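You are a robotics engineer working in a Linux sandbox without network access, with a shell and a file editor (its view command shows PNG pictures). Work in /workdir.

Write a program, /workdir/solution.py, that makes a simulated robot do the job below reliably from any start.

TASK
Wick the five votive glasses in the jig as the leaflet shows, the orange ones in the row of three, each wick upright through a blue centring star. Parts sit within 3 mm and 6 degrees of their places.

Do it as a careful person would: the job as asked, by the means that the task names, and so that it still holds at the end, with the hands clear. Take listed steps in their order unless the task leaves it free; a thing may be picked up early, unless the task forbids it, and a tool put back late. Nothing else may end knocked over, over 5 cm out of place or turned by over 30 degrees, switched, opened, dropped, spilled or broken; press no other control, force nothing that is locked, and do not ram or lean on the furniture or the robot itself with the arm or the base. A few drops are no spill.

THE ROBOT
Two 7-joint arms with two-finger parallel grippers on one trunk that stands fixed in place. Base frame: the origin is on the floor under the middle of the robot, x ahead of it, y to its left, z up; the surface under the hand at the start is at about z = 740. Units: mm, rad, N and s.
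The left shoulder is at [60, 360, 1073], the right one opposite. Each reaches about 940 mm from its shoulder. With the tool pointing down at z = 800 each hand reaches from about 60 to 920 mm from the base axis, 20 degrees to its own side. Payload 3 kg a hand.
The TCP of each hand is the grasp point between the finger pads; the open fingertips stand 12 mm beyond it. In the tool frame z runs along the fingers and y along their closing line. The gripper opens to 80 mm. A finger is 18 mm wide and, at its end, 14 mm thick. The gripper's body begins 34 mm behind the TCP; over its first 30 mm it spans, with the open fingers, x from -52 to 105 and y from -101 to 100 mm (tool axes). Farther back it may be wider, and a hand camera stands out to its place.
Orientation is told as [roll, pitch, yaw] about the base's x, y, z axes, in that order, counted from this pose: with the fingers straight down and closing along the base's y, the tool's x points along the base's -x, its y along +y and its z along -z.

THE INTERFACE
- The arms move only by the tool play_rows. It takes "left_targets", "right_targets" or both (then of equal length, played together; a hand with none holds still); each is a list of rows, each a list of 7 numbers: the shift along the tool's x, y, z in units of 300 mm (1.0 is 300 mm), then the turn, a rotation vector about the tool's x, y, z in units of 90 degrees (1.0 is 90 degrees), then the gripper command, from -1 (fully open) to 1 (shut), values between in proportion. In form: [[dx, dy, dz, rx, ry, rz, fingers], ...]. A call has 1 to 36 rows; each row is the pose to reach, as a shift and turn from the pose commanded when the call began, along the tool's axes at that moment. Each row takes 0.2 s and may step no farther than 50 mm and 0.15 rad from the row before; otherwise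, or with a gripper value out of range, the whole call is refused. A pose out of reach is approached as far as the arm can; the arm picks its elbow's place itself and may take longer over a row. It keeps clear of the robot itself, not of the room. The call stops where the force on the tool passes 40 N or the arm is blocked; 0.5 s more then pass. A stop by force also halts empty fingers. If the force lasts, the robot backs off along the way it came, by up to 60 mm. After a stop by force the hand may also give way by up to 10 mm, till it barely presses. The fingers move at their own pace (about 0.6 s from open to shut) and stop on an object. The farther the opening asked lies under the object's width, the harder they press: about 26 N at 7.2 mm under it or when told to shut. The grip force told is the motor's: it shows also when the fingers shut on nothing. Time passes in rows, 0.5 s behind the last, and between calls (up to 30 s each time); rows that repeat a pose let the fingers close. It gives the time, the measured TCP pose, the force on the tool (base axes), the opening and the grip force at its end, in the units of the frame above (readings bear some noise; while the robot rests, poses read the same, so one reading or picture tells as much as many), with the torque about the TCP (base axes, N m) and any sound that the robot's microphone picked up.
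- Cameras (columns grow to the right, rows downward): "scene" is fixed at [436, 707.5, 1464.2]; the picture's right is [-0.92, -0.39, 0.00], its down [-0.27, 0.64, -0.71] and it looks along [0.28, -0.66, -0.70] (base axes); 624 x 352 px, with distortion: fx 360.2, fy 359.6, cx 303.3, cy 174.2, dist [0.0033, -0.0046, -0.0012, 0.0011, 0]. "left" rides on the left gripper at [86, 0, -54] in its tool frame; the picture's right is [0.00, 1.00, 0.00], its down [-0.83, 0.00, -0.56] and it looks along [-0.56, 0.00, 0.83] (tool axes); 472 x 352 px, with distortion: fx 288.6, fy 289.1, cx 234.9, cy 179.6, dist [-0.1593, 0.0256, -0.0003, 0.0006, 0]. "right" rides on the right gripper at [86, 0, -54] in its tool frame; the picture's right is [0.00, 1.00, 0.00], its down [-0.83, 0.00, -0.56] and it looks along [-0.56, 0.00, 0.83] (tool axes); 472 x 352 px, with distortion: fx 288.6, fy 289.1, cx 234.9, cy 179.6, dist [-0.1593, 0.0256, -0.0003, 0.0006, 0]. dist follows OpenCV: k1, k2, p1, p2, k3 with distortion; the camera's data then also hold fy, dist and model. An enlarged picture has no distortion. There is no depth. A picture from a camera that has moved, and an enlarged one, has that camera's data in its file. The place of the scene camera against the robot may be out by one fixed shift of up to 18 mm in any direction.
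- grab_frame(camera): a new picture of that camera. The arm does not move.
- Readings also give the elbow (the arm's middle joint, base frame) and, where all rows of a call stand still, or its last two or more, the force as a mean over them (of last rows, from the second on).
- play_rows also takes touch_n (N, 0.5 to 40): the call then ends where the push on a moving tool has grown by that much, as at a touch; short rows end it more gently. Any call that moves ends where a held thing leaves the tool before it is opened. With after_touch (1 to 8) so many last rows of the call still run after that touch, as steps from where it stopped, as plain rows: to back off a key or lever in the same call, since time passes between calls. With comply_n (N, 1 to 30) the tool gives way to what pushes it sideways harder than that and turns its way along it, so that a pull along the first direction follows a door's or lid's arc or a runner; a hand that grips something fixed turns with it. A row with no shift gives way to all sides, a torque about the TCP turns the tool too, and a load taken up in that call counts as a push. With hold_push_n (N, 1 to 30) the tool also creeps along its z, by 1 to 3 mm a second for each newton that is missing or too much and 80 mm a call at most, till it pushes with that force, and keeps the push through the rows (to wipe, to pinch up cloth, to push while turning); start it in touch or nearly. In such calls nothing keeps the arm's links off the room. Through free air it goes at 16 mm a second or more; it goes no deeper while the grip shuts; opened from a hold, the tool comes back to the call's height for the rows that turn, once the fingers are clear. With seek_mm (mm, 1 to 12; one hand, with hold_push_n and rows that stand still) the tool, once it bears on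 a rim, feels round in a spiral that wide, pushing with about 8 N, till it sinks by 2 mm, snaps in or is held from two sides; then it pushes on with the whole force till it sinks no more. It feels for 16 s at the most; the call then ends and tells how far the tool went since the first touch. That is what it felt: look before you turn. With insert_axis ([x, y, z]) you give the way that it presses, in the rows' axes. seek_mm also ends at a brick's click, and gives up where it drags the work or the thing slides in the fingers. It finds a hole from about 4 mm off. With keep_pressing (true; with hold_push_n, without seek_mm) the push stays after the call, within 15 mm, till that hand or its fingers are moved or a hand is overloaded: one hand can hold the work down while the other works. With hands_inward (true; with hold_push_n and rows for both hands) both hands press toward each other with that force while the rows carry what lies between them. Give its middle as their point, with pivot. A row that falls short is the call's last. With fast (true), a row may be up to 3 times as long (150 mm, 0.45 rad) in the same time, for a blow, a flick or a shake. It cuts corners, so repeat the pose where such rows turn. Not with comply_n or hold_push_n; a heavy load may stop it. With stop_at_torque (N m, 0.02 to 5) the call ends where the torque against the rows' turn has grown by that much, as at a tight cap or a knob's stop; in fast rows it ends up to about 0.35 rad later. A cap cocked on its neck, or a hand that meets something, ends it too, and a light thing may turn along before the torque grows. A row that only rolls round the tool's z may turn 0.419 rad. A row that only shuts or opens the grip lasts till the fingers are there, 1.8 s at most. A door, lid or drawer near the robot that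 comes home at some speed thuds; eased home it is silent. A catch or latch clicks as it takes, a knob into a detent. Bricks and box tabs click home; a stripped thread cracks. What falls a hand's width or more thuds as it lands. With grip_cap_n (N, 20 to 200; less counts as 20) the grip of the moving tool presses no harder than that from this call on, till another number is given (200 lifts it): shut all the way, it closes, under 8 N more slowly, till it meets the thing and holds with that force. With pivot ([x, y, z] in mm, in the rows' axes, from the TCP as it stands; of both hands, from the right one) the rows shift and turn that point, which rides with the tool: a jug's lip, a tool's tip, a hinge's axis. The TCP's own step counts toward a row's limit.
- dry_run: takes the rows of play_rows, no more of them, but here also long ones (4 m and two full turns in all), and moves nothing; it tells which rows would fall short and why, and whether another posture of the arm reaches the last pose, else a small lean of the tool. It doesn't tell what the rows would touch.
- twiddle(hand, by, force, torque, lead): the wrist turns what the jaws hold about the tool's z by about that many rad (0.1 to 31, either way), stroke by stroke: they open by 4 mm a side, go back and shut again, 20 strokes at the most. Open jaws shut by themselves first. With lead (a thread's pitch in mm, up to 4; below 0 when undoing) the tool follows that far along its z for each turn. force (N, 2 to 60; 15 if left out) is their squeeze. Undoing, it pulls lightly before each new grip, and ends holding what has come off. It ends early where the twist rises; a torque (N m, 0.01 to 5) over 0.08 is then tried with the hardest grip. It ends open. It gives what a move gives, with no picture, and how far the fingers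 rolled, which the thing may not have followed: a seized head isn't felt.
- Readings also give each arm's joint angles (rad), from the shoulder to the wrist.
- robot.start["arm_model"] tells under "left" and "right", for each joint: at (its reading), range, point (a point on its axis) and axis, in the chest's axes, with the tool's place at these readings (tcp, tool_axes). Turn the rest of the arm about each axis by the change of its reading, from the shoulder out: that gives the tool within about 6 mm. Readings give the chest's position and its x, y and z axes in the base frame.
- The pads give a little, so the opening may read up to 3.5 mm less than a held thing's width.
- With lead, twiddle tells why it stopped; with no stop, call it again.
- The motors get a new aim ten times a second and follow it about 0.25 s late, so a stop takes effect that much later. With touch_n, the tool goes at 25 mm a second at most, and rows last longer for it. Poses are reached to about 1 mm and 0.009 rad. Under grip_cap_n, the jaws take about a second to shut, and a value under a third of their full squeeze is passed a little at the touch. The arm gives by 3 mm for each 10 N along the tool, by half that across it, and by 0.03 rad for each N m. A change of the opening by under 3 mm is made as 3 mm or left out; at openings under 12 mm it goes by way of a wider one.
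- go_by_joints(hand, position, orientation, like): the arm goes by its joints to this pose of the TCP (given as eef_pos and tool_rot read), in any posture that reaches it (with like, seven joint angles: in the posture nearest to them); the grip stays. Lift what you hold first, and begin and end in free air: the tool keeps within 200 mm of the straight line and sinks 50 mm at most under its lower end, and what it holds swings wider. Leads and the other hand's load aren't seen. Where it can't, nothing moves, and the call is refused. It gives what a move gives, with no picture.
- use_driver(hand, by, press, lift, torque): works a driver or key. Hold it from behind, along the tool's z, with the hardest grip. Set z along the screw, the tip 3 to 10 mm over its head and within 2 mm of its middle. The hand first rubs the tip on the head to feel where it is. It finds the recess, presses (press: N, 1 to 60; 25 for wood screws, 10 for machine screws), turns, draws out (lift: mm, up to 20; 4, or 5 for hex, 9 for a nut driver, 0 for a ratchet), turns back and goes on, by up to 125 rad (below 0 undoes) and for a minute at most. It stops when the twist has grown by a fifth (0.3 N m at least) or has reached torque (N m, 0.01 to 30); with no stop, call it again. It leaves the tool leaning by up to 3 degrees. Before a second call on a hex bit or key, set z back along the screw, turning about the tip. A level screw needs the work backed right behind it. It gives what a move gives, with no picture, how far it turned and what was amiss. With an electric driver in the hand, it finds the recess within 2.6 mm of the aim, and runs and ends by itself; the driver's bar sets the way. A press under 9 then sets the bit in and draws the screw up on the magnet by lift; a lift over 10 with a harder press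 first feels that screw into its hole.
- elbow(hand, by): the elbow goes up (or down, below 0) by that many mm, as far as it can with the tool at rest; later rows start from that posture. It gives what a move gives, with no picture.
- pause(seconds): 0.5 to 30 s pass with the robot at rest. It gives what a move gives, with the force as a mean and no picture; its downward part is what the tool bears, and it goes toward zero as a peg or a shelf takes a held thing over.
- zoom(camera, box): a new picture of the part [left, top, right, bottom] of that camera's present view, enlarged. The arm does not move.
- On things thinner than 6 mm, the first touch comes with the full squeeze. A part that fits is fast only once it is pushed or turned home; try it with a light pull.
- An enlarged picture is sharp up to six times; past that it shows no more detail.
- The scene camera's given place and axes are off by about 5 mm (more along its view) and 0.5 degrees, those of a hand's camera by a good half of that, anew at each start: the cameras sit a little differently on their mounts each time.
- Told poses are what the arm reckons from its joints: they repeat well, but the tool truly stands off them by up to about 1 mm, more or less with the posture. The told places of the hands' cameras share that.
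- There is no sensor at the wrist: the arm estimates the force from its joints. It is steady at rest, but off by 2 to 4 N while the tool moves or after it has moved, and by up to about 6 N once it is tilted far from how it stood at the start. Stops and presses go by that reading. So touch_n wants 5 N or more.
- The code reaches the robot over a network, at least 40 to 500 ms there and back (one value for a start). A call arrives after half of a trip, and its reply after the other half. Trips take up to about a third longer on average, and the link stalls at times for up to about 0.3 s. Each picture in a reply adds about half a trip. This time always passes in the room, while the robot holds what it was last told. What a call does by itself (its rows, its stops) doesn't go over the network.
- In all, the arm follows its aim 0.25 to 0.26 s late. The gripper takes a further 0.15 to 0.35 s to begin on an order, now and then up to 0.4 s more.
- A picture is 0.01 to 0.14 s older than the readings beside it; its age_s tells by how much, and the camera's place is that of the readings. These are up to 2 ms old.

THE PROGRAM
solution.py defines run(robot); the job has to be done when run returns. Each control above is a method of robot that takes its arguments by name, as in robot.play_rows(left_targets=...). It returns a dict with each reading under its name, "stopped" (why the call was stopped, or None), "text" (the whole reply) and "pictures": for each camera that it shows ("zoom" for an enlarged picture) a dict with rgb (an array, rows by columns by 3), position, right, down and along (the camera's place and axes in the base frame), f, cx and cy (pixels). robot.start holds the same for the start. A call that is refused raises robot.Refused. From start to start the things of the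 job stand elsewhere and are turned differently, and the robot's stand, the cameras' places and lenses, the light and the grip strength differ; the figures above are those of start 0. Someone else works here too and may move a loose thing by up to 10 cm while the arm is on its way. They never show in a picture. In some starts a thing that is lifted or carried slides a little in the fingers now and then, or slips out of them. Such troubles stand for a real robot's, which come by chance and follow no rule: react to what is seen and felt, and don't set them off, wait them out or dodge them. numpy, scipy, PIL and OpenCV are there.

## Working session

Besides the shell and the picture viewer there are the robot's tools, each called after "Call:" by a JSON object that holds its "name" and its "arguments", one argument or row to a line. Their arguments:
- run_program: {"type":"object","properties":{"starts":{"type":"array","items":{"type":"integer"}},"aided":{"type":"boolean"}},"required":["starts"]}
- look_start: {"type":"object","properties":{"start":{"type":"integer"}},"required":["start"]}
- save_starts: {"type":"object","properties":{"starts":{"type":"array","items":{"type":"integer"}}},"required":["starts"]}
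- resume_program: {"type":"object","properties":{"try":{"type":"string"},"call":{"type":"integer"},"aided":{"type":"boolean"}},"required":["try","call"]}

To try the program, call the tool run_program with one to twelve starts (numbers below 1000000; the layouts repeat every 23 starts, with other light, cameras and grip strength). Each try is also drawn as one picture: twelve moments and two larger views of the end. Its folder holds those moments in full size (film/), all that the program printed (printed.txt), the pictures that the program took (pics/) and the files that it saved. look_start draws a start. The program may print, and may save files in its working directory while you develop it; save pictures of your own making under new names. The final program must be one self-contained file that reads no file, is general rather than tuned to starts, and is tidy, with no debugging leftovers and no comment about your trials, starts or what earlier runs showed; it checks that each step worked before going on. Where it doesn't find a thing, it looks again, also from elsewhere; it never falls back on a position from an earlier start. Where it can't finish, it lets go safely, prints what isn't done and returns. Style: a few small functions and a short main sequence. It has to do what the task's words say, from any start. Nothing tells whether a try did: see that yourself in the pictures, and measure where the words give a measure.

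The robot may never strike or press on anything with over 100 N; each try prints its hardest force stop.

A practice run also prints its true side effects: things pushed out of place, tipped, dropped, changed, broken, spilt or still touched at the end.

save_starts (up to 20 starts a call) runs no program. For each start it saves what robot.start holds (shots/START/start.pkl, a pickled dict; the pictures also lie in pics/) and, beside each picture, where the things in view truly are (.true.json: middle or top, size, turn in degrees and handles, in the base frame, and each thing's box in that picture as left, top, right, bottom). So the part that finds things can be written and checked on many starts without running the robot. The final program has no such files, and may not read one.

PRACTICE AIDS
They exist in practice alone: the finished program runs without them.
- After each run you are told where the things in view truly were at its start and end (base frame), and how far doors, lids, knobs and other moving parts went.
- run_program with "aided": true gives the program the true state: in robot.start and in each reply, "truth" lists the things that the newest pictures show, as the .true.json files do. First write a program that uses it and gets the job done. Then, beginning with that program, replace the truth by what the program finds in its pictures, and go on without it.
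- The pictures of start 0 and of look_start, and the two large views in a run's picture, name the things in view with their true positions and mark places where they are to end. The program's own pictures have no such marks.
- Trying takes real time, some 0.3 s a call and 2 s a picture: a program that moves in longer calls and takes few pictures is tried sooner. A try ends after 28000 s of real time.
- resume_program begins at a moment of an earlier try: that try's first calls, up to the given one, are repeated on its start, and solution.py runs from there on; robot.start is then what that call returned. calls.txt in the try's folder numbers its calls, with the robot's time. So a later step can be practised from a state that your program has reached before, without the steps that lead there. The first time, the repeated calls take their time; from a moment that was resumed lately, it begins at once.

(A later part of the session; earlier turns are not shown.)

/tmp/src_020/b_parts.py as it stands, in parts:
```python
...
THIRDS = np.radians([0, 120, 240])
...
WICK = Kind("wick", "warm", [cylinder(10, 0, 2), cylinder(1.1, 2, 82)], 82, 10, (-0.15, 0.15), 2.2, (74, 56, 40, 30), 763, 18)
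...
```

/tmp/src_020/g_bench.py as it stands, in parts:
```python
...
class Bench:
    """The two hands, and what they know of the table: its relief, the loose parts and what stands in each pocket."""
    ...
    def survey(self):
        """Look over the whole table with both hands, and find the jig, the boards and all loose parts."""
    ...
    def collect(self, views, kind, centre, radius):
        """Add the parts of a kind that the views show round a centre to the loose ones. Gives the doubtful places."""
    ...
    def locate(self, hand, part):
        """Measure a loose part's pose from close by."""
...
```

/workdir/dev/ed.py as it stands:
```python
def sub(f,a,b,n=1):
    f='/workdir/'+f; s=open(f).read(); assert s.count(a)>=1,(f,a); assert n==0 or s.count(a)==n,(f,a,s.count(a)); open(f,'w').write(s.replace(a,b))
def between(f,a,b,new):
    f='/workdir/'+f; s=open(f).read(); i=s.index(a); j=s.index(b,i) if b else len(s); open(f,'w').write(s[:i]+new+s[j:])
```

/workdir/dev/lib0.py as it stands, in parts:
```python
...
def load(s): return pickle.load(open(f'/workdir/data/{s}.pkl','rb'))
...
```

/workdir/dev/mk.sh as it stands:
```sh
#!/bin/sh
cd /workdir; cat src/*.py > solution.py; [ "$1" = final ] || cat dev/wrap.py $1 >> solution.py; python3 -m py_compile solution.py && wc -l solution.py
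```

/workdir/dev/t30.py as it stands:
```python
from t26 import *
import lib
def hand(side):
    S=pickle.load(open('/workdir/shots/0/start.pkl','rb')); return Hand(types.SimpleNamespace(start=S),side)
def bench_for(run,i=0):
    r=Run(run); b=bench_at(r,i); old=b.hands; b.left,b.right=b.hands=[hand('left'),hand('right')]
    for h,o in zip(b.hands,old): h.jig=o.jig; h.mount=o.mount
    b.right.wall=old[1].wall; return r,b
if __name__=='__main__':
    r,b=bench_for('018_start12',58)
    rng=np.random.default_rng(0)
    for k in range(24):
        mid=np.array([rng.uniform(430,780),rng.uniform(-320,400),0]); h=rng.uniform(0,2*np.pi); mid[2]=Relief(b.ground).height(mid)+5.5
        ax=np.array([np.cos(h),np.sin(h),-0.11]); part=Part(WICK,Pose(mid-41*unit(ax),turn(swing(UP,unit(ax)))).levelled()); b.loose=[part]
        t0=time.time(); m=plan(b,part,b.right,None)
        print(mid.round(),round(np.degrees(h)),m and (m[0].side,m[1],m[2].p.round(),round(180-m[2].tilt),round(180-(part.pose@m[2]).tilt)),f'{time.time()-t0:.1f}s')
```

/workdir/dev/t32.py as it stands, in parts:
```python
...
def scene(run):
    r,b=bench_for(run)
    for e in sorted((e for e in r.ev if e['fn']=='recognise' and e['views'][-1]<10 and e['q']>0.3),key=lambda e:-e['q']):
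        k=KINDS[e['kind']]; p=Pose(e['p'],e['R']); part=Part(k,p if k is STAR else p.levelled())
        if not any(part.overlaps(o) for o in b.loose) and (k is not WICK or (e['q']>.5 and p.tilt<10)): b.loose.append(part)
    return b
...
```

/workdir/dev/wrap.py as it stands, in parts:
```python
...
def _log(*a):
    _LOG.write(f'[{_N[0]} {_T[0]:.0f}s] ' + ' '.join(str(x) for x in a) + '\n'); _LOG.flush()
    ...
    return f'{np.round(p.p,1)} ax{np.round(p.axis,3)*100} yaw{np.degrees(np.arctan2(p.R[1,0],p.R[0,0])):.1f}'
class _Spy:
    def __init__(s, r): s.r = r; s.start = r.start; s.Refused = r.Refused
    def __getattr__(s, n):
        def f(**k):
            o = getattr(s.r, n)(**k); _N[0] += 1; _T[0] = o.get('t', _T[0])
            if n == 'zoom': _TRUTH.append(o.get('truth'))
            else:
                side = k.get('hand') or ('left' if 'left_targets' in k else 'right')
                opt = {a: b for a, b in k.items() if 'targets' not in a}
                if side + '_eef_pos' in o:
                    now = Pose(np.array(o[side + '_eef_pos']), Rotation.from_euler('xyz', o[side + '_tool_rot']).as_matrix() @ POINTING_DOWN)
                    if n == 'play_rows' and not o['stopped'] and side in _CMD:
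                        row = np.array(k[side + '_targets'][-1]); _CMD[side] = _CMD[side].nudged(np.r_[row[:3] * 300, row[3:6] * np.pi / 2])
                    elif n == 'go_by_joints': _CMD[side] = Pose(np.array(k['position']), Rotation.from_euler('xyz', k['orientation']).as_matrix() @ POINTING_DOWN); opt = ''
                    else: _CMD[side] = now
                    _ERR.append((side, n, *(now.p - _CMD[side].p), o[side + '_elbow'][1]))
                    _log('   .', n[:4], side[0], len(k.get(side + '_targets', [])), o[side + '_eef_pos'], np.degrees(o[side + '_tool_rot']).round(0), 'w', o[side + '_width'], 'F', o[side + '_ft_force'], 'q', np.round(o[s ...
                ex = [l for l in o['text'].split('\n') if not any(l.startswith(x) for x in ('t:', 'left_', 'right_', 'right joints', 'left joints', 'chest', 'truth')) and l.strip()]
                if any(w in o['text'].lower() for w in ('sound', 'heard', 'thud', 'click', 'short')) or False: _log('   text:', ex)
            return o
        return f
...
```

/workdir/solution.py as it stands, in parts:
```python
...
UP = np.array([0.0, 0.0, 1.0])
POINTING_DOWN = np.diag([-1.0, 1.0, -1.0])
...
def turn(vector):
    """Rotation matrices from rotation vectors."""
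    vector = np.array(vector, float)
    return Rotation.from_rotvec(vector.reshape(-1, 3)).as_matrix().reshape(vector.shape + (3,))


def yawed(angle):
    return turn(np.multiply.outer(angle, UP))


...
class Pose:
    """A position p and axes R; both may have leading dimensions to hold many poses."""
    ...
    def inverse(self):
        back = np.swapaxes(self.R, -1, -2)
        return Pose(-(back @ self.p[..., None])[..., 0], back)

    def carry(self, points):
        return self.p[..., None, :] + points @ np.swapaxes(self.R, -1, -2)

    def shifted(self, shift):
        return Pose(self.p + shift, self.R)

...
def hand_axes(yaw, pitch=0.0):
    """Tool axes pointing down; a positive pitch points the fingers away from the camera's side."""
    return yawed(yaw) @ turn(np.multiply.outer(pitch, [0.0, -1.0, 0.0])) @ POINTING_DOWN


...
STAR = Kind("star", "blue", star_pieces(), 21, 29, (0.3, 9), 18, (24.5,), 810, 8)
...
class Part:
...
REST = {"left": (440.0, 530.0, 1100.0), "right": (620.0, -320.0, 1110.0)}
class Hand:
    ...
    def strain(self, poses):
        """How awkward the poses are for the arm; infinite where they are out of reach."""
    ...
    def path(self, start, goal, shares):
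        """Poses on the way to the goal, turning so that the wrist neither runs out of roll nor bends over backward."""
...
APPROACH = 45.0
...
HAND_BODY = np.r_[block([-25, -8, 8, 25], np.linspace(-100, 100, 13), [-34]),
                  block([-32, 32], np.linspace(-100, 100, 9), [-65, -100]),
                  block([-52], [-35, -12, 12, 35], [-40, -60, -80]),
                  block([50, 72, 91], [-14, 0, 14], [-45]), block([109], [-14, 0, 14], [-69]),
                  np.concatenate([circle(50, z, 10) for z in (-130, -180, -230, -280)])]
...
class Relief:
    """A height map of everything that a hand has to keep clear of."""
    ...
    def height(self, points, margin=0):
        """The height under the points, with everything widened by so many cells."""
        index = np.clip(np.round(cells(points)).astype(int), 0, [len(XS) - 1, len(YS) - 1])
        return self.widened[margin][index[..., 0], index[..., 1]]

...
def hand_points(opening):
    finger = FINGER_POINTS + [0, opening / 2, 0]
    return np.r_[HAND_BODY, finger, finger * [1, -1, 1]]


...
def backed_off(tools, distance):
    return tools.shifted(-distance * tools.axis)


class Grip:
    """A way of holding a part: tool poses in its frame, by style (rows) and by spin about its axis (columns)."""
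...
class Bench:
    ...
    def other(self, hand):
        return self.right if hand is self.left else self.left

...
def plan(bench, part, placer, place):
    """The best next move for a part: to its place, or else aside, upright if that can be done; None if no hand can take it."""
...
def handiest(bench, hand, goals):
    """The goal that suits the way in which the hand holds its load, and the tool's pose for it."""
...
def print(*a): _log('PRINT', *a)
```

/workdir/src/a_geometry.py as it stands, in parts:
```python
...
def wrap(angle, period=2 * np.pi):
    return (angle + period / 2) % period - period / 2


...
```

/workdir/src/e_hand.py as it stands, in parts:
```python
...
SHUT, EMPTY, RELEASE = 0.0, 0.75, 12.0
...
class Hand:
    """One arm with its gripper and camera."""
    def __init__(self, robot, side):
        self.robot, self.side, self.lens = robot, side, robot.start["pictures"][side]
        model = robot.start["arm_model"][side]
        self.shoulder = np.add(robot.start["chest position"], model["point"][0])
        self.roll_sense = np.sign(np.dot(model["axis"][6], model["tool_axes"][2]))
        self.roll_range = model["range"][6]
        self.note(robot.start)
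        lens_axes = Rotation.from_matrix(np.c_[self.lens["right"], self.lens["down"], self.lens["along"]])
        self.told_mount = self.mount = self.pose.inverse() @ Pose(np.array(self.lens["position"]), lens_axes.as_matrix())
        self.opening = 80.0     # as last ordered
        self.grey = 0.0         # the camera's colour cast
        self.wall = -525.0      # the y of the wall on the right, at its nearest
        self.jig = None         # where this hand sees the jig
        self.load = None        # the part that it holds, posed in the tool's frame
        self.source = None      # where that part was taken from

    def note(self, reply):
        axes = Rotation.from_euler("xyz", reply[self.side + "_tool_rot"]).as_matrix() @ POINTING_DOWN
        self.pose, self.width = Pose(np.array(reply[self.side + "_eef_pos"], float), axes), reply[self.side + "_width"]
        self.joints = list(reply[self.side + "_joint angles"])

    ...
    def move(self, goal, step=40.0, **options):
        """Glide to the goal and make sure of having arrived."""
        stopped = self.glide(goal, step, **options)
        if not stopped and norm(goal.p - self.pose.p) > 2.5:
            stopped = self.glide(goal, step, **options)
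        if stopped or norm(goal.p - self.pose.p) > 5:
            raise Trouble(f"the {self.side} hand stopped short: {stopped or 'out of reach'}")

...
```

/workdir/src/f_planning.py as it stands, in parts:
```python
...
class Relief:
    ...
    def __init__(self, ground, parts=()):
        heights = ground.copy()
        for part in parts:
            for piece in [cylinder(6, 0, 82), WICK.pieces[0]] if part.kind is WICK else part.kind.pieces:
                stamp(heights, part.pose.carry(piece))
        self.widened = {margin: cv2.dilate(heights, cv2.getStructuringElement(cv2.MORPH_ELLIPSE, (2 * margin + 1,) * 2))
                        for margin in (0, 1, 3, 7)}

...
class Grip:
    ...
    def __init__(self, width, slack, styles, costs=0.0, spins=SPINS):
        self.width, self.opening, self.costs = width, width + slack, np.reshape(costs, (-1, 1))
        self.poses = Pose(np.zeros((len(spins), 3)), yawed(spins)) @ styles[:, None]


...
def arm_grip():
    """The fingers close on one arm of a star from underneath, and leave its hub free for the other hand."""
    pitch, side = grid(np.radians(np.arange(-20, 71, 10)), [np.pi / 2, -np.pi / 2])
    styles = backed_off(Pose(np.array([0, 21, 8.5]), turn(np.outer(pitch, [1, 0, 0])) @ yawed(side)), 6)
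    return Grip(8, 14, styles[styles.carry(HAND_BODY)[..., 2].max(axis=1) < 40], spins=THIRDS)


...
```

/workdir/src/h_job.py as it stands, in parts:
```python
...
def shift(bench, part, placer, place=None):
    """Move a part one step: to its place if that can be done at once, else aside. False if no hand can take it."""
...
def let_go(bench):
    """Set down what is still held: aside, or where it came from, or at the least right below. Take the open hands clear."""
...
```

```bash
cd /workdir; grep -c "hand_over\|arm_grip\|by_plumb" solution.py; sed -i 's/m.opening-part.kind.width/m.grip.opening-part.kind.width/' dev/t32.py; cat > dev/t34.py <<'E'
from t32 import *
from scipy.spatial.distance import cdist
rng=np.random.default_rng(1)
b=scene('020_start23'); b.loose=[]
for k in range(26):
    xy=np.array([547,12,0.]) if k==0 else np.array([rng.uniform(430,800),rng.uniform(-300,300),0])
    xy[2]=Relief(b.ground).height(xy,7)
    tilt=np.pi if k%3<2 else np.radians(129)
    R=yawed(rng.uniform(0,6.3))@turn([tilt,0,0]); pts=np.concatenate(STAR.pieces)@R.T
    part=Part(STAR,Pose(xy-pts[:,2].min()*UP,R)); b.loose=[part]
    t0=time.time(); m=plan(b,part,b.right,None); dt=time.time()-t0
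    if not m: print(xy.round(),round(np.degrees(tilt)),None); continue
    g=m.hand; g.load=Part(STAR,m.grasp.inverse()); g.width=6.5; b.loose=[]
    star,tool=handiest(b,g,m.goals); t=b.other(g)
    grip = Grip(STAR.width, 20, Pose(np.outer(STAR.grips, UP), POINTING_DOWN[None])); tools=star@grip.poses[0]
    par=np.abs(tools.R[...,1]@tool.R[:,1])>0.99; c=np.where(par,t.strain(tools),np.inf); tt=tools[np.argmin(c)]
    way=t.path(Pose(np.array(REST[t.side]),hand_axes(0.0)),backed_off(tt,APPROACH),np.linspace(0,1,20))
    G=tool.carry(hand_points(8)); d=min(cdist(G,P).min() for P in way.carry(hand_points(38)))
    gw=g.path((part.pose@m.grasp).shifted(80*UP),tool,np.linspace(0,1,20))
    print(xy.round(),round(np.degrees(tilt)),g.side,'lean',round(180-(part.pose@m.grasp).tilt),'phi',round(m.grasp.tilt),'offer lean',round(180-tool.tilt),'camz',tool.R[2,0].round(1),'yz',tool.R[2,1].round(1),'strain',g.strain(tool).round(1),'way',g.strain(gw).max().round(1),'| taker',c.min().round(1),'camz',tt.R[2,0].round(1),'way',t.strain(way).max().round(1),'gap',round(d),round(cdist(tool.carry(HAND_BODY),tt.carry(HAND_BODY)).min()),f'{dt:.1f}s')
    g.load=None
E
cd dev; python3 t34.py
```

```text
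8
[547.  12. 770.] 180 right lean 40 phi 40 offer lean 65 camz -0.9 yz 0.0 strain 0.6 way 0.6 | taker 0.6 camz 1.0 way 0.4 gap 41 63 0.0s
[ 782. -214.  754.] 180 right lean 50 phi 50 offer lean 55 camz -0.8 yz -0.0 strain 0.3 way 0.7 | taker 0.6 camz 1.0 way 0.4 gap 40 51 0.0s
[545. -46. 740.] 129 right lean 1 phi 50 offer lean 55 camz -0.8 yz 0.0 strain 0.3 way 0.7 | taker 0.6 camz 1.0 way 0.4 gap 40 51 0.0s
[581.  30. 770.] 180 right lean 50 phi 50 offer lean 55 camz -0.8 yz 0.0 strain 0.3 way 0.3 | taker 0.6 camz 1.0 way 0.4 gap 40 51 0.0s
[709.  23. 770.] 180 right lean 50 phi 50 offer lean 55 camz -0.8 yz 0.0 strain 0.3 way inf | taker 0.6 camz 1.0 way 0.4 gap 40 51 0.0s
[ 722. -118.  754.] 129 right lean 9 phi 60 offer lean 45 camz -0.7 yz 0.0 strain 0.1 way 0.1 | taker 0.6 camz 1.0 way 0.4 gap 40 39 0.0s
[480. -58. 740.] 180 right lean 30 phi 30 offer lean 75 camz -1.0 yz 0.0 strain 0.9 way 0.9 | taker 0.6 camz 1.0 way 0.4 gap 43 75 0.0s
[527. 150. 740.] 180 right lean 40 phi 40 offer lean 65 camz -0.9 yz 0.0 strain 0.6 way 1.6 | taker 0.6 camz 1.0 way 0.4 gap 41 63 0.0s
[610. 288. 754.] 129 left lean 9 phi 60 offer lean 45 camz -0.7 yz 0.0 strain 0.1 way 0.1 | taker 0.9 camz 1.0 way 0.7 gap 40 39 0.0s
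[698.  25. 770.] 180 right lean 40 phi 40 offer lean 65 camz -0.9 yz 0.0 strain 0.6 way 0.6 | taker 0.6 camz 1.0 way 0.4 gap 41 63 0.0s
[489. 282. 740.] 180 right lean 20 phi 20 offer lean 85 camz 1.0 yz 0.0 strain 1.2 way 1.2 | taker 0.6 camz 1.0 way 0.4 gap 44 84 0.0s
[473.  74. 740.] 129 right lean 9 phi 60 offer lean 45 camz -0.7 yz 0.0 strain 0.1 way 0.8 | taker 0.6 camz 1.0 way 0.4 gap 40 39 0.0s
[657. 250. 754.] 180 left lean 40 phi 40 offer lean 65 camz -0.9 yz -0.0 strain 0.4 way 0.4 | taker 0.9 camz 1.0 way 0.7 gap 41 63 0.0s
[626. -24. 740.] 180 right lean 30 phi 30 offer lean 75 camz -1.0 yz 0.0 strain 0.9 way 0.9 | taker 0.6 camz 1.0 way 0.4 gap 43 75 0.0s
[667. 212. 754.] 129 left lean 11 phi 40 offer lean 65 camz 0.9 yz 0.0 strain 0.4 way 0.4 | taker 0.9 camz 1.0 way 0.7 gap 41 53 0.0s
[526. 204. 740.] 180 right lean 20 phi 20 offer lean 85 camz 1.0 yz -0.0 strain 1.3 way 1.3 | taker 0.6 camz 1.0 way 0.4 gap 41 78 0.0s
[619. 152. 770.] 180 right lean 20 phi 20 offer lean 85 camz 1.0 yz 0.0 strain 1.3 way 1.3 | taker 0.6 camz 1.0 way 0.4 gap 41 78 0.0s
[733. 110. 770.] 129 right lean 9 phi 60 offer lean 45 camz -0.7 yz 0.0 strain 0.1 way 1.1 | taker 0.6 camz 1.0 way 0.4 gap 40 39 0.0s
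[501. 181. 740.] 180 right lean 20 phi 20 offer lean 85 camz -1.0 yz -0.0 strain 1.3 way 1.3 | taker 0.6 camz 1.0 way 0.4 gap 41 78 0.0s
[460. 213. 740.] 180 right lean 30 phi 30 offer lean 75 camz -1.0 yz 0.0 strain 0.9 way 0.9 | taker 0.6 camz 1.0 way 0.4 gap 43 75 0.0s
[754. -17. 740.] 129 None
[433.  87. 740.] 180 right lean 50 phi 50 offer lean 55 camz -0.8 yz 0.0 strain 0.3 way 0.5 | taker 0.6 camz 1.0 way 0.4 gap 40 51 0.0s
[ 739. -131.  754.] 180 right lean 40 phi 40 offer lean 65 camz -0.9 yz 0.0 strain 0.6 way 0.6 | taker 0.6 camz 1.0 way 0.4 gap 41 63 0.0s
[667. 183. 770.] 129 left lean 9 phi 60 offer lean 45 camz -0.7 yz 0.0 strain 0.1 way 0.1 | taker 0.9 camz 1.0 way 0.7 gap 40 39 0.0s
[486. -11. 740.] 180 right lean 50 phi 50 offer lean 55 camz -0.8 yz -0.0 strain 0.3 way 0.3 | taker 0.6 camz 1.0 way 0.4 gap 40 51 0.0s
[586.  54. 770.] 180 right lean 50 phi 50 offer lean 55 camz -0.8 yz -0.0 strain 0.3 way 0.3 | taker 0.6 camz 1.0 way 0.4 gap 40 51 0.0s
```

```bash
cd /workdir/dev; timeout 550 python3 t32.py
```

```text
start0 orange glass [852. 193. 776.] 56 ['l20L/28', 'l20L/28', 'l20L/28', 'l20L/28']
start27 orange glass [750. 224. 765.] 92 ['l24L/1', 'l24L/1', 'l24L/2', 'l24L/0']
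start7 green glass [496. 347. 766.] 90 ['l20L/9', 'l20L/10', 'l20S/25', 'l20L/10']
start8 green glass [447. 347. 765.] 92 ['l20L/9', 'l20L/18', 'l20L/8', 'l20L/9']
start15 orange glass [744. 220. 765.] 90 ['l24L/1', 'l24L/0', 'l24L/1', 'l24L/0']
```

```bash
cd /workdir; cat > /tmp/e.py <<'E'
import sys,pickle; sys.path.insert(0,'/workdir/dev')
from ed import *
sub('src/f_planning.py','''    return Grip(8, 14, styles[styles.carry(HAND_BODY)[..., 2].max(axis=1) < 40], spins=THIRDS)''','''    leaves_room = styles.carry(HAND_BODY)[..., 2].max(axis=1) < 40
    return Grip(8, 14, styles[leaves_room], (pitch[leaves_room] / 0.35) ** 2, THIRDS)''')
S=pickle.load(open('/workdir/shots/0/start.pkl','rb'))
print({k:type(v) for k,v in S.items() if not k.startswith(('left','right'))}, list(S['pictures']['left']))
am={s:{k:S['arm_model'][s][k] for k in ('point','axis','tool_axes','range')} for s in ('left','right')}
sub('dev/wrap.py',"    def __init__(s, r): s.r = r; s.start = r.start; s.Refused = r.Refused\n","""    def __init__(s, r):
        s.r = r; s.start = r.start; s.Refused = r.Refused
        if 'arm_model' not in r.start or 'right' not in r.start.get('pictures', {}):
            a, b = r.grab_frame(camera='left'), r.grab_frame(camera='right')
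            s.start = {**r.pause(seconds=0.5), 'arm_model': _AM, 'pictures': {**a['pictures'], **b['pictures']}}
            s.start.setdefault('chest position', [0, 0, 1073.1])
""")
sub('dev/wrap.py',"class _Spy:",f"_AM = {am!r}\nclass _Spy:")
E
python3 /tmp/e.py; dev/mk.sh; ls runs/020_start23; sed -n 720,727p runs/020_start23/calls.txt | cut -c1-200; cd dev; python3 t34.py | head -8
```

```text
{'stopped': <class 'NoneType'>, 'text': <class 'str'>, 't': <class 'float'>, 'chest position': <class 'list'>, 'chest axes': <class 'list'>, 'pictures': <class 'dict'>, 'arm_model': <class 'dict'>} ['position', 'right', 'down', 'along', 'f', 'cx', 'cy', 'fy', 'dist', 'model', 'age_s', 'rgb']
1260 solution.py
calls.txt
data.pkl
film
film.png
log.txt
pics
printed.txt
solution.py
720 1477.0 s play_rows
721 1479.0 s play_rows
722 1481.1 s play_rows
723 1482.8 s play_rows
724 1484.7 s play_rows
725 1487.1 s play_rows
726 1488.8 s go_by_joints
727 1491.2 s play_rows
[547.  12. 770.] 180 right lean 20 phi 20 offer lean 85 camz -1.0 yz -0.0 strain 1.3 way 1.3 | taker 0.6 camz 1.0 way 0.4 gap 41 78 0.0s
[ 782. -214.  754.] 180 right lean 30 phi 30 offer lean 75 camz -1.0 yz -0.0 strain 0.9 way 0.9 | taker 0.6 camz 1.0 way 0.4 gap 43 75 0.0s
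[545. -46. 740.] 129 right lean 11 phi 40 offer lean 65 camz 0.9 yz 0.0 strain 0.6 way 0.6 | taker 0.6 camz 1.0 way 0.4 gap 41 53 0.0s
[581.  30. 770.] 180 right lean 30 phi 30 offer lean 75 camz -1.0 yz -0.0 strain 0.9 way 0.9 | taker 0.6 camz 1.0 way 0.4 gap 43 75 0.0s
[709.  23. 770.] 180 right lean 30 phi 30 offer lean 75 camz -1.0 yz 0.0 strain 0.9 way 1.3 | taker 0.6 camz 1.0 way 0.4 gap 43 75 0.0s
[ 722. -118.  754.] 129 right lean 1 phi 50 offer lean 55 camz -0.8 yz 0.0 strain 0.3 way 0.3 | taker 0.6 camz 1.0 way 0.4 gap 40 51 0.0s
[480. -58. 740.] 180 right lean 30 phi 30 offer lean 75 camz -1.0 yz 0.0 strain 0.9 way 0.9 | taker 0.6 camz 1.0 way 0.4 gap 43 75 0.0s
[527. 150. 740.] 180 right lean 30 phi 30 offer lean 75 camz -1.0 yz 0.0 strain 0.9 way 1.6 | taker 0.6 camz 1.0 way 0.4 gap 43 75 0.0s
```

```bash
cd /workdir; cat > dev/x_flip.py <<'E'

def _run(robot):
    bench = Bench(robot)
    for h in bench.hands: h.opening = 80; h.move(h.pose.shifted(max(0, 980 - h.pose.p[2]) * UP))
    bench.search = lambda kind, views: bench.collect(views, kind, bench.left.jig.p, 650)
    bench.survey()
    star = max((p for p in bench.loose if p.kind is STAR), key=lambda p: p.pose.tilt)
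    try: _log('SHIFT', shift(bench, star, bench.right))
    except Trouble as e: _log('!!', e)
    let_go(bench)
    star = bench.loose[-1]; bench.locate(bench.right, star)
E
dev/mk.sh dev/x_flip.py
```

```text
1271 solution.py
```

Call:
{"name": "resume_program", "arguments": {
  "try": "020_start23",
  "call": 724,
  "aided": true
}}

```text
start 23: the program ran to its end; ended at 1704 s after 109 calls; force stops 0; side effects: none; picture: runs/021_start23/film.png
truly, at the start (base frame, mm): wicking jig middle [704.0, 87.0, 755.0], turned -178.0 degrees; votive glass middle [852.0, 193.0, 777.0], turned 133.0 degrees; votive wick middle [858.0, -133.0, 792.0], turned 90.0 degrees; wick centring star middle [759.0, -95.0, 758.0], turned 26.0 degrees; votive glass middle [852.0, 423.0, 784.0], turned -162.0 degrees; votive wick middle [858.0, -179.0, 792.0], turned 90.0 degrees; wick centring star middle [773.0, -225.0, 765.0], turned -90.0 degrees; votive glass middle [741.0, 241.0, 784.0], turned 93.0 degrees; votive wick middle [858.0, -225.0, 792.0], turned 90.0 degrees; wick centring star middle [704.0, -248.0, 764.0], turned 105.0 degrees; votive glass middle [729.0, 397.0, 784.0], turned 180.0 degrees; votive wick middle [858.0, -271.0, 792.0], turned 90.0 degrees; wick centring star middle [678.0, -142.0, 764.0], turned 126.0 degrees; votive glass middle [543.0, 387.0, 765.0], turned 87.0 degrees; votive wick middle [858.0, -317.0, 792.0], turned 90.0 degrees; wick centring star middle [590.0, -122.0, 750.0], turned -1.0 degrees
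truly, at the end (base frame, mm): wicking jig middle [704.0, 87.0, 755.0], turned -178.0 degrees; votive glass middle [800.0, 53.0, 786.0], turned 129.0 degrees; votive wick middle [800.0, 53.0, 803.0], turned -85.0 degrees; wick centring star middle [759.0, -95.0, 758.0], turned 26.0 degrees; votive glass middle [611.0, 48.0, 786.0], turned 95.0 degrees; votive wick middle [655.0, 126.0, 803.0], turned 149.0 degrees; wick centring star middle [773.0, -224.0, 765.0], turned -90.0 degrees; votive glass middle [705.0, 51.0, 786.0], turned 61.0 degrees; votive wick middle [750.0, 128.0, 803.0], turned 102.0 degrees; wick centring star middle [704.0, -248.0, 764.0], turned 105.0 degrees; votive glass middle [656.0, 126.0, 786.0], turned 149.0 degrees; votive wick middle [705.0, 51.0, 803.0], turned 138.0 degrees; wick centring star middle [677.0, -142.0, 764.0], turned 126.0 degrees; votive glass middle [750.0, 129.0, 786.0], turned 3.0 degrees; votive wick middle [610.0, 49.0, 803.0], turned 157.0 degrees; wick centring star middle [546.0, -62.0, 750.0], turned -120.0 degrees
```

```bash
cd /workdir; dev/rg 021_start23 60 120 210 'fit#'
```

```text
[61 1608s]  play r 7 [566.8, -3.1, 892.1] [4 -0 157] w 79.9 q [0.3 0.5 0.3 1.9 -0.2 0.9 -2 ] 
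[62 1610s]  play r 7 [586.7, 17.5, 887.9] [0 -6 -165] w 79.9 q [0.2 0.6 0.4 1.7 -0.3 1 -2.6] 
[63 1612s]  go_b r 0 [586.6, 17.3, 887.4] [0 -5 -165] w 79.9 q [0.5 0.6 0.1 1.7 -0.1 0.9 -2.8] 
[64 1612s] recognise#30 star v [18, 19, 20] [529.1 1.1 763 ] ax[2.1 0.8 -100 ] yaw109.3 d [-1 -0.6 0.7] q0.70 err [-0.6 -0.1 1.4] tilt 178.7/180 spin -0.7
[64 1612s] PICK right star 8/22 [529.1 1.1 763 ] ax[2.1 0.8 -100 ] yaw109.3 tool [511 16.8 759.4] ax[39.7 -31.9 -86.1] yaw-41.4 theta 150
[65 1616s]  play r 12 [493.3, 31.0, 799.0] [-1 30 138] w 21.6 q [1.2 0.6 -0.4 2.1 -0.6 0.6 -1 ] 
[66 1617s]  go_b r 0 [493.6, 30.3, 799.3] [-1 31 139] w 21.6 q [0.9 0.6 -0.1 2 -0.8 0.7 -0.9] 
[68 1620s]  play r 4 [510.9, 17.9, 759.7] [-1 31 138] w 21.6 q [0.9 0.7 -0.1 2 -0.9 0.6 -0.9] {'touch_n': 9.0} 
[69 1622s]  play r 3 [510.6, 17.7, 759.4] [-1 31 139] w 7.4 q [0.9 0.7 -0.1 2 -0.9 0.6 -0.9] 
[69 1622s] HAND_OVER right
[70 1624s]  play r 4 [510.4, 17.2, 809.9] [-1 30 138] w 7.4 q [0.9 0.6 -0.1 2 -0.8 0.7 -0.9] 
[71 1628s]  play r 13 [513.8, 24.5, 865.5] [-5 2 126] w 7.4 q [0.5 0.4 0.2 2.1 -0.2 0.5 -1.3] 
[72 1631s]  play r 12 [514.8, 32.7, 918.8] [0 0 114] w 7.4 q [0.5 0.4 0.2 2 -0.1 0.8 -1.2] 
[73 1634s]  play r 12 [518.1, 40.2, 973.0] [-5 -16 102] w 7.4 q [0.4 0.2 0.3 2.1 0.3 0.6 -1.3] 
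[74 1636s]  go_b r 0 [517.7, 40.7, 973.5] [-5 -16 102] w 7.4 q [0.6 0.2 0.1 2.1 0.3 0.6 -1.3] 
[75 1639s]  play r 12 [520.7, 46.3, 1023.6] [1 -75 89] w 7.4 q [0.3 0.2 0.2 2.2 1.8 1 -2.4] 
[75 1639s] PICK left star 18/38 [520 50 1000] ax[0 96.6 25.9] yaw-24.1 tool [520 73.7 1006.3] ax[0 -96.6 -25.9] yaw-90.0 theta 0
[76 1642s]  play l 10 [479.0, 322.9, 1060.0] [-28 26 38] w 38.5 q [-0 -0.3 -0.1 2.5 0.7 1.2 0.3] 
[77 1645s]  play l 10 [520.2, 116.4, 1017.8] [-0 75 89] w 38.5 q [0.2 0.1 -0 2.4 1.5 1.3 0.7] 
[79 1648s]  play l 4 [520.1, 75.0, 1005.8] [-0 75 90] w 38.5 q [0.2 0.1 0 2.4 1.6 1.2 0.7] {'touch_n': 9.0} 
[80 1650s]  play l 3 [520.4, 75.2, 1005.8] [0 75 90] w 16.9 q [0.2 0.1 0 2.4 1.6 1.2 0.7] 
[81 1652s]  play r 3 [520.6, 46.2, 1023.9] [1 -75 89] w 19.5 q [0.3 0.2 0.2 2.2 1.8 1 -2.4] 
[82 1655s]  play r 4 [520.2, 3.2, 1012.1] [1 -75 89] w 19.5 q [0.2 0.2 0.2 2.3 1.7 1.1 -2.4] {'touch_n': 9.0} 
[83 1658s]  play r 10 [570.1, -159.1, 1061.2] [28 -25 38] w 19.5 q [0.1 -0 0.1 2.2 0.8 1 -1 ] 
[84 1660s]  play r 10 [620.6, -320.3, 1109.8] [0 0 0] w 19.5 q [0 0 0 1.9 0 1.2 0.1] 
[84 1660s] PUT left 144 goals [460 -60 740] ax[0 0 100] yaw0.0
[85 1664s]  play l 11 [526.9, 28.3, 929.1] [-45 20 19] w 16.9 q [0.4 0.2 0.1 2.3 1.4 0.7 -0.2] 
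[86 1666s]  play l 10 [534.4, -17.4, 853.6] [-20 -13 -31] w 16.9 q [0.6 0.4 0.1 2.1 0.8 0.4 -0.6] 
[87 1669s]  play l 10 [539.3, -60.6, 784.9] [-0 -0 -90] w 16.9 q [0.8 0.7 -0.1 1.9 0.1 0.6 -0.9] 
[88 1671s]  play l 3 [539.7, -59.8, 784.4] [0 0 -90] w 16.9 q [0.8 0.7 -0.1 1.8 0.1 0.6 -0.9] 
[89 1673s]  play l 8 [540.7, -60.9, 764.8] [0 0 -90] w 16.9 q [0.8 0.7 -0.1 1.8 0.1 0.6 -0.9] {'touch_n': 9.0} 
[90 1675s]  play l 3 [540.5, -60.4, 763.2] [0 -0 -90] w 28.8 q [0.8 0.7 -0.1 1.8 0.1 0.6 -0.9] 
[91 1676s]  play l 3 [540.1, -60.0, 784.8] [0 -0 -90] w 28.8 q [0.8 0.7 -0.1 1.8 0.1 0.6 -0.9] 
[91 1676s] SHIFT True
[92 1678s]  play l 3 [540.2, -60.1, 784.9] [0 -0 -90] w 28.8 q [0.8 0.7 -0.1 1.8 0.1 0.6 -0.9] 
[93 1681s]  play l 10 [486.2, 251.6, 952.5] [-0 -0 -43] w 28.8 q [0.6 -0.1 -0.4 2.6 -0.1 0.7 -0.4] 
[94 1683s]  go_b l 0 [486.2, 251.6, 952.6] [0 0 -43] w 28.8 q [0.4 -0.1 -0.1 2.6 -0 0.7 -0.5] 
[95 1685s]  play l 9 [438.8, 530.8, 1099.1] [-0 0 0] w 28.8 q [-0.1 -0.4 -0.3 2.4 -0.1 1.1 -0.3] 
[96 1687s]  go_b l 0 [438.9, 530.8, 1099.3] [-0 -0 0] w 28.8 q [-0.3 -0.4 -0.1 2.4 -0 1.1 -0.4] 
[97 1690s]  play r 11 [514.1, -74.4, 895.7] [-0 6 30] w 79.8 q [0.4 0.3 0.2 2.2 -0.1 0.8 0.1] 
[99 1693s]  play r 8 [534.8, -80.6, 896.0] [0 4 75] w 79.8 q [0.3 0.3 0.3 2.2 -0.2 0.7 -0.6] 
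[100 1696s]  play r 8 [556.0, -86.2, 895.0] [0 6 120] w 79.8 q [0.2 0.3 0.3 2.2 -0.3 0.7 -1.3] 
[101 1697s]  go_b r 0 [556.4, -86.2, 895.2] [0 6 120] w 79.8 q [0.4 0.3 0.1 2.2 -0.2 0.7 -1.4] 
[103 1700s]  play r 7 [576.5, -65.2, 890.6] [3 -0 158] w 79.8 q [0.3 0.4 0.2 2 -0.2 0.8 -2.1] 
[104 1702s]  play r 7 [596.6, -43.9, 887.2] [0 -6 -165] w 79.8 q [0.2 0.5 0.4 1.8 -0.2 0.9 -2.7] 
[105 1704s]  go_b r 0 [596.6, -43.4, 887.8] [0 -5 -165] w 79.8 q [0.4 0.5 0.1 1.9 -0.1 0.9 -2.8] 
[106 1704s] recognise#33 star v [23, 24, 25] [540.2 -59.1 739.6] ax[-2.7 1.6 100 ] yaw-0.9 d [0.2 0.9 -0.4] q0.72 err [-1.5 0.3 0.3] tilt 1.8/0 spin -0.9
[106 1704s] END cpu 23 min elbow -354.1
```

View /workdir/runs/021_start23/film.png

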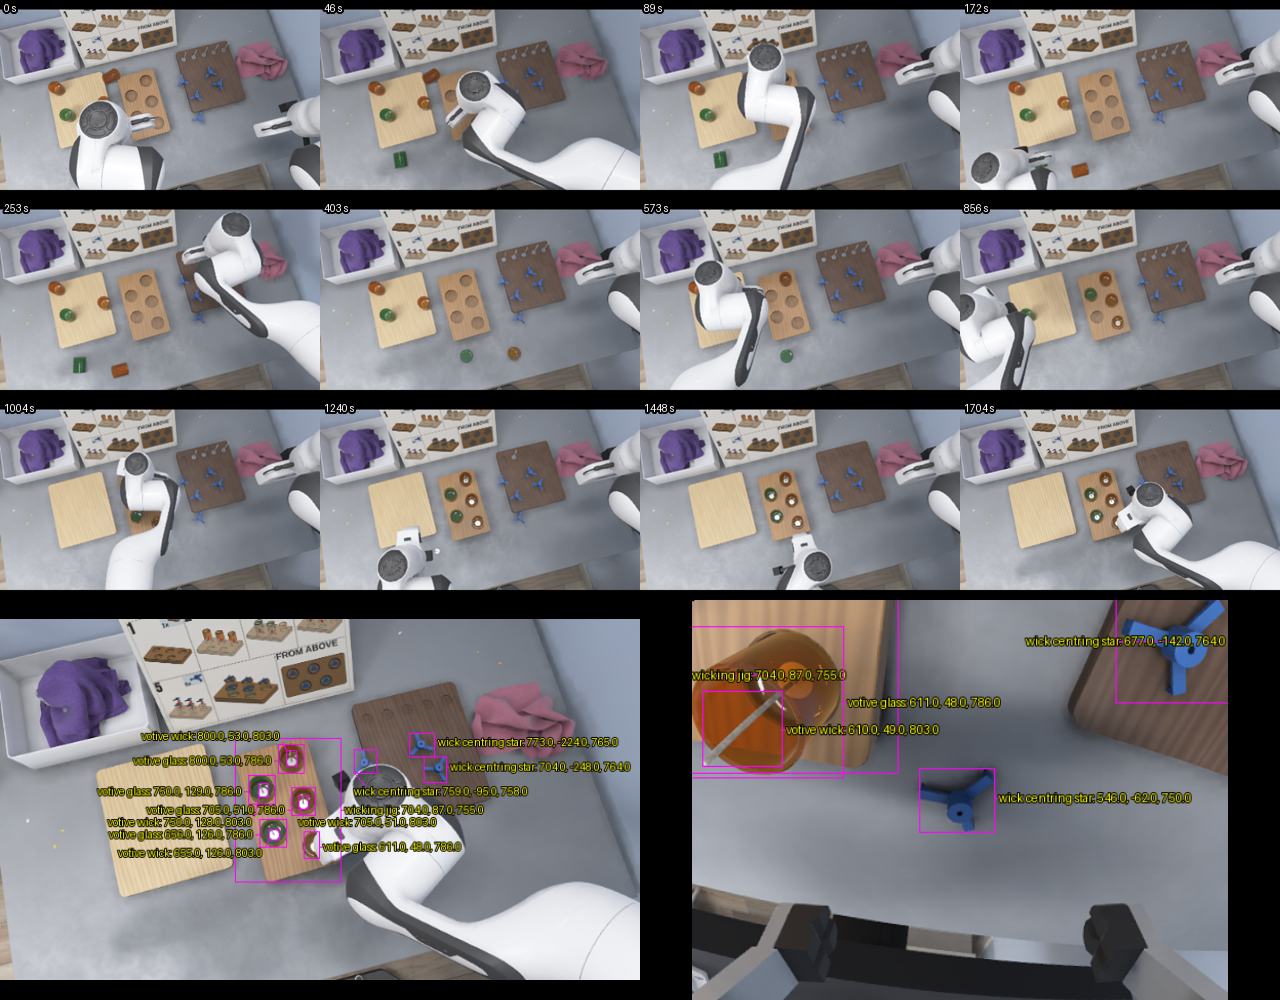

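```bash
cd /workdir; for r in runs/01[4-9]* runs/020*; do grep -h "PUT\|left the tool;" $r/log.txt | grep -v "text:\|TROUBLE\|PRINT" | awk -v r=$(basename $r) '/PUT/{p=$1" "$2; n++} /left the tool/{print r, "put#"n, p, "->", $0}' | sed -e 's/  */ /g' -e 's/ F \[.*STOP stopped//' | cut -c1-140; done; ls runs | grep -c "^01[4-9]\|^020"
```

```text
017_start11 put#15 [529 839s] -> [532 845s] . play r 5 [479.5, 241.0, 807.6] [ -0. -20. 105.] w 0.0 in row 4 (right hand): the held thing le
017_start11 put#19 [648 1025s] -> [649 1026s] . play r 5 [768.8, -300.2, 852.6] [ 1. -10. 45.] w 0.0 in row 4 (right hand): the held thing l
020_start23 put#2 [90 193s] -> [91 195s] . play l 5 [529.3, 388.8, 851.2] [-16. -19. 3.] w 27.2 in row 5 (left hand): the held thing left th
020_start23 put#8 [283 591s] -> [284 592s] . play l 4 [741.4, 240.5, 851.6] [ 0. 0. -60.] w 39.8 in row 4 (left hand): the held thing left t
020_start23 put#22 [721 1479s] -> [723 1483s] . play l 10 [515.0, 43.9, 893.4] [ -3. 6. -28.] w 0.0 in row 6 (left hand): the held thing lef
020_start50 put#2 [84 152s] -> [86 154s] . play l 8 [457.8, 127.9, 828.0] [ 0. 48. -120.] w 33.2 in row 1 (left hand): the held thing left t
020_start55 put#2 [104 192s] -> [105 194s] . play l 5 [701.7, 403.9, 881.5] [ -0. 0. -49.] w 0.0 in row 4 (left hand): the held thing left t
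39
```

```bash
cd /workdir; cat > dev/x_slip.py <<'E'

_MAXREC = 22
_ARM = [None]; _RNG = []
_put0 = put
def put(bench, hand, goals):
    if not _RNG: _RNG.append(np.random.default_rng(int(abs(bench.left.lens['f'] * 1000 + bench.left.lens['cx'] * 77))))
    p = {WICK: .35, STAR: .4}.get(hand.load.kind, .15)
    _ARM[0] = int(_RNG[0].integers(3, 15)) if _RNG[0].random() < p and _NREC[0] < 10 else None
    try: return _put0(bench, hand, goals)
    finally: _ARM[0] = None
_play0 = Hand.play
def _play(self, path, **options):
    if _ARM[0] is not None and self.load and not options and self.opening == SHUT:
        if _ARM[0] >= len(path.p): _ARM[0] -= len(path.p)
        else:
            k, _ARM[0] = _ARM[0], None
            local = self.pose.inverse() @ path[np.minimum(np.arange(k + 2), len(path.p) - 1)]
            rows = np.c_[local.p / 300, Rotation.from_matrix(local.R).as_rotvec() / (np.pi / 2), np.where(np.arange(k + 2) < k, 1, 1 - (self.width + 14) / 40)]
            self.note(self.robot.play_rows(**{self.side + "_targets": rows.tolist()}))
            _log('PRINT DROP', self.load.kind.name, self.pose.p.round())
            return _play0(self, self.pose[None][[0] * 3])
    return _play0(self, path, **options)
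Hand.play = _play
E
dev/mk.sh dev/x_slip.py
```

```text
1283 solution.py
```

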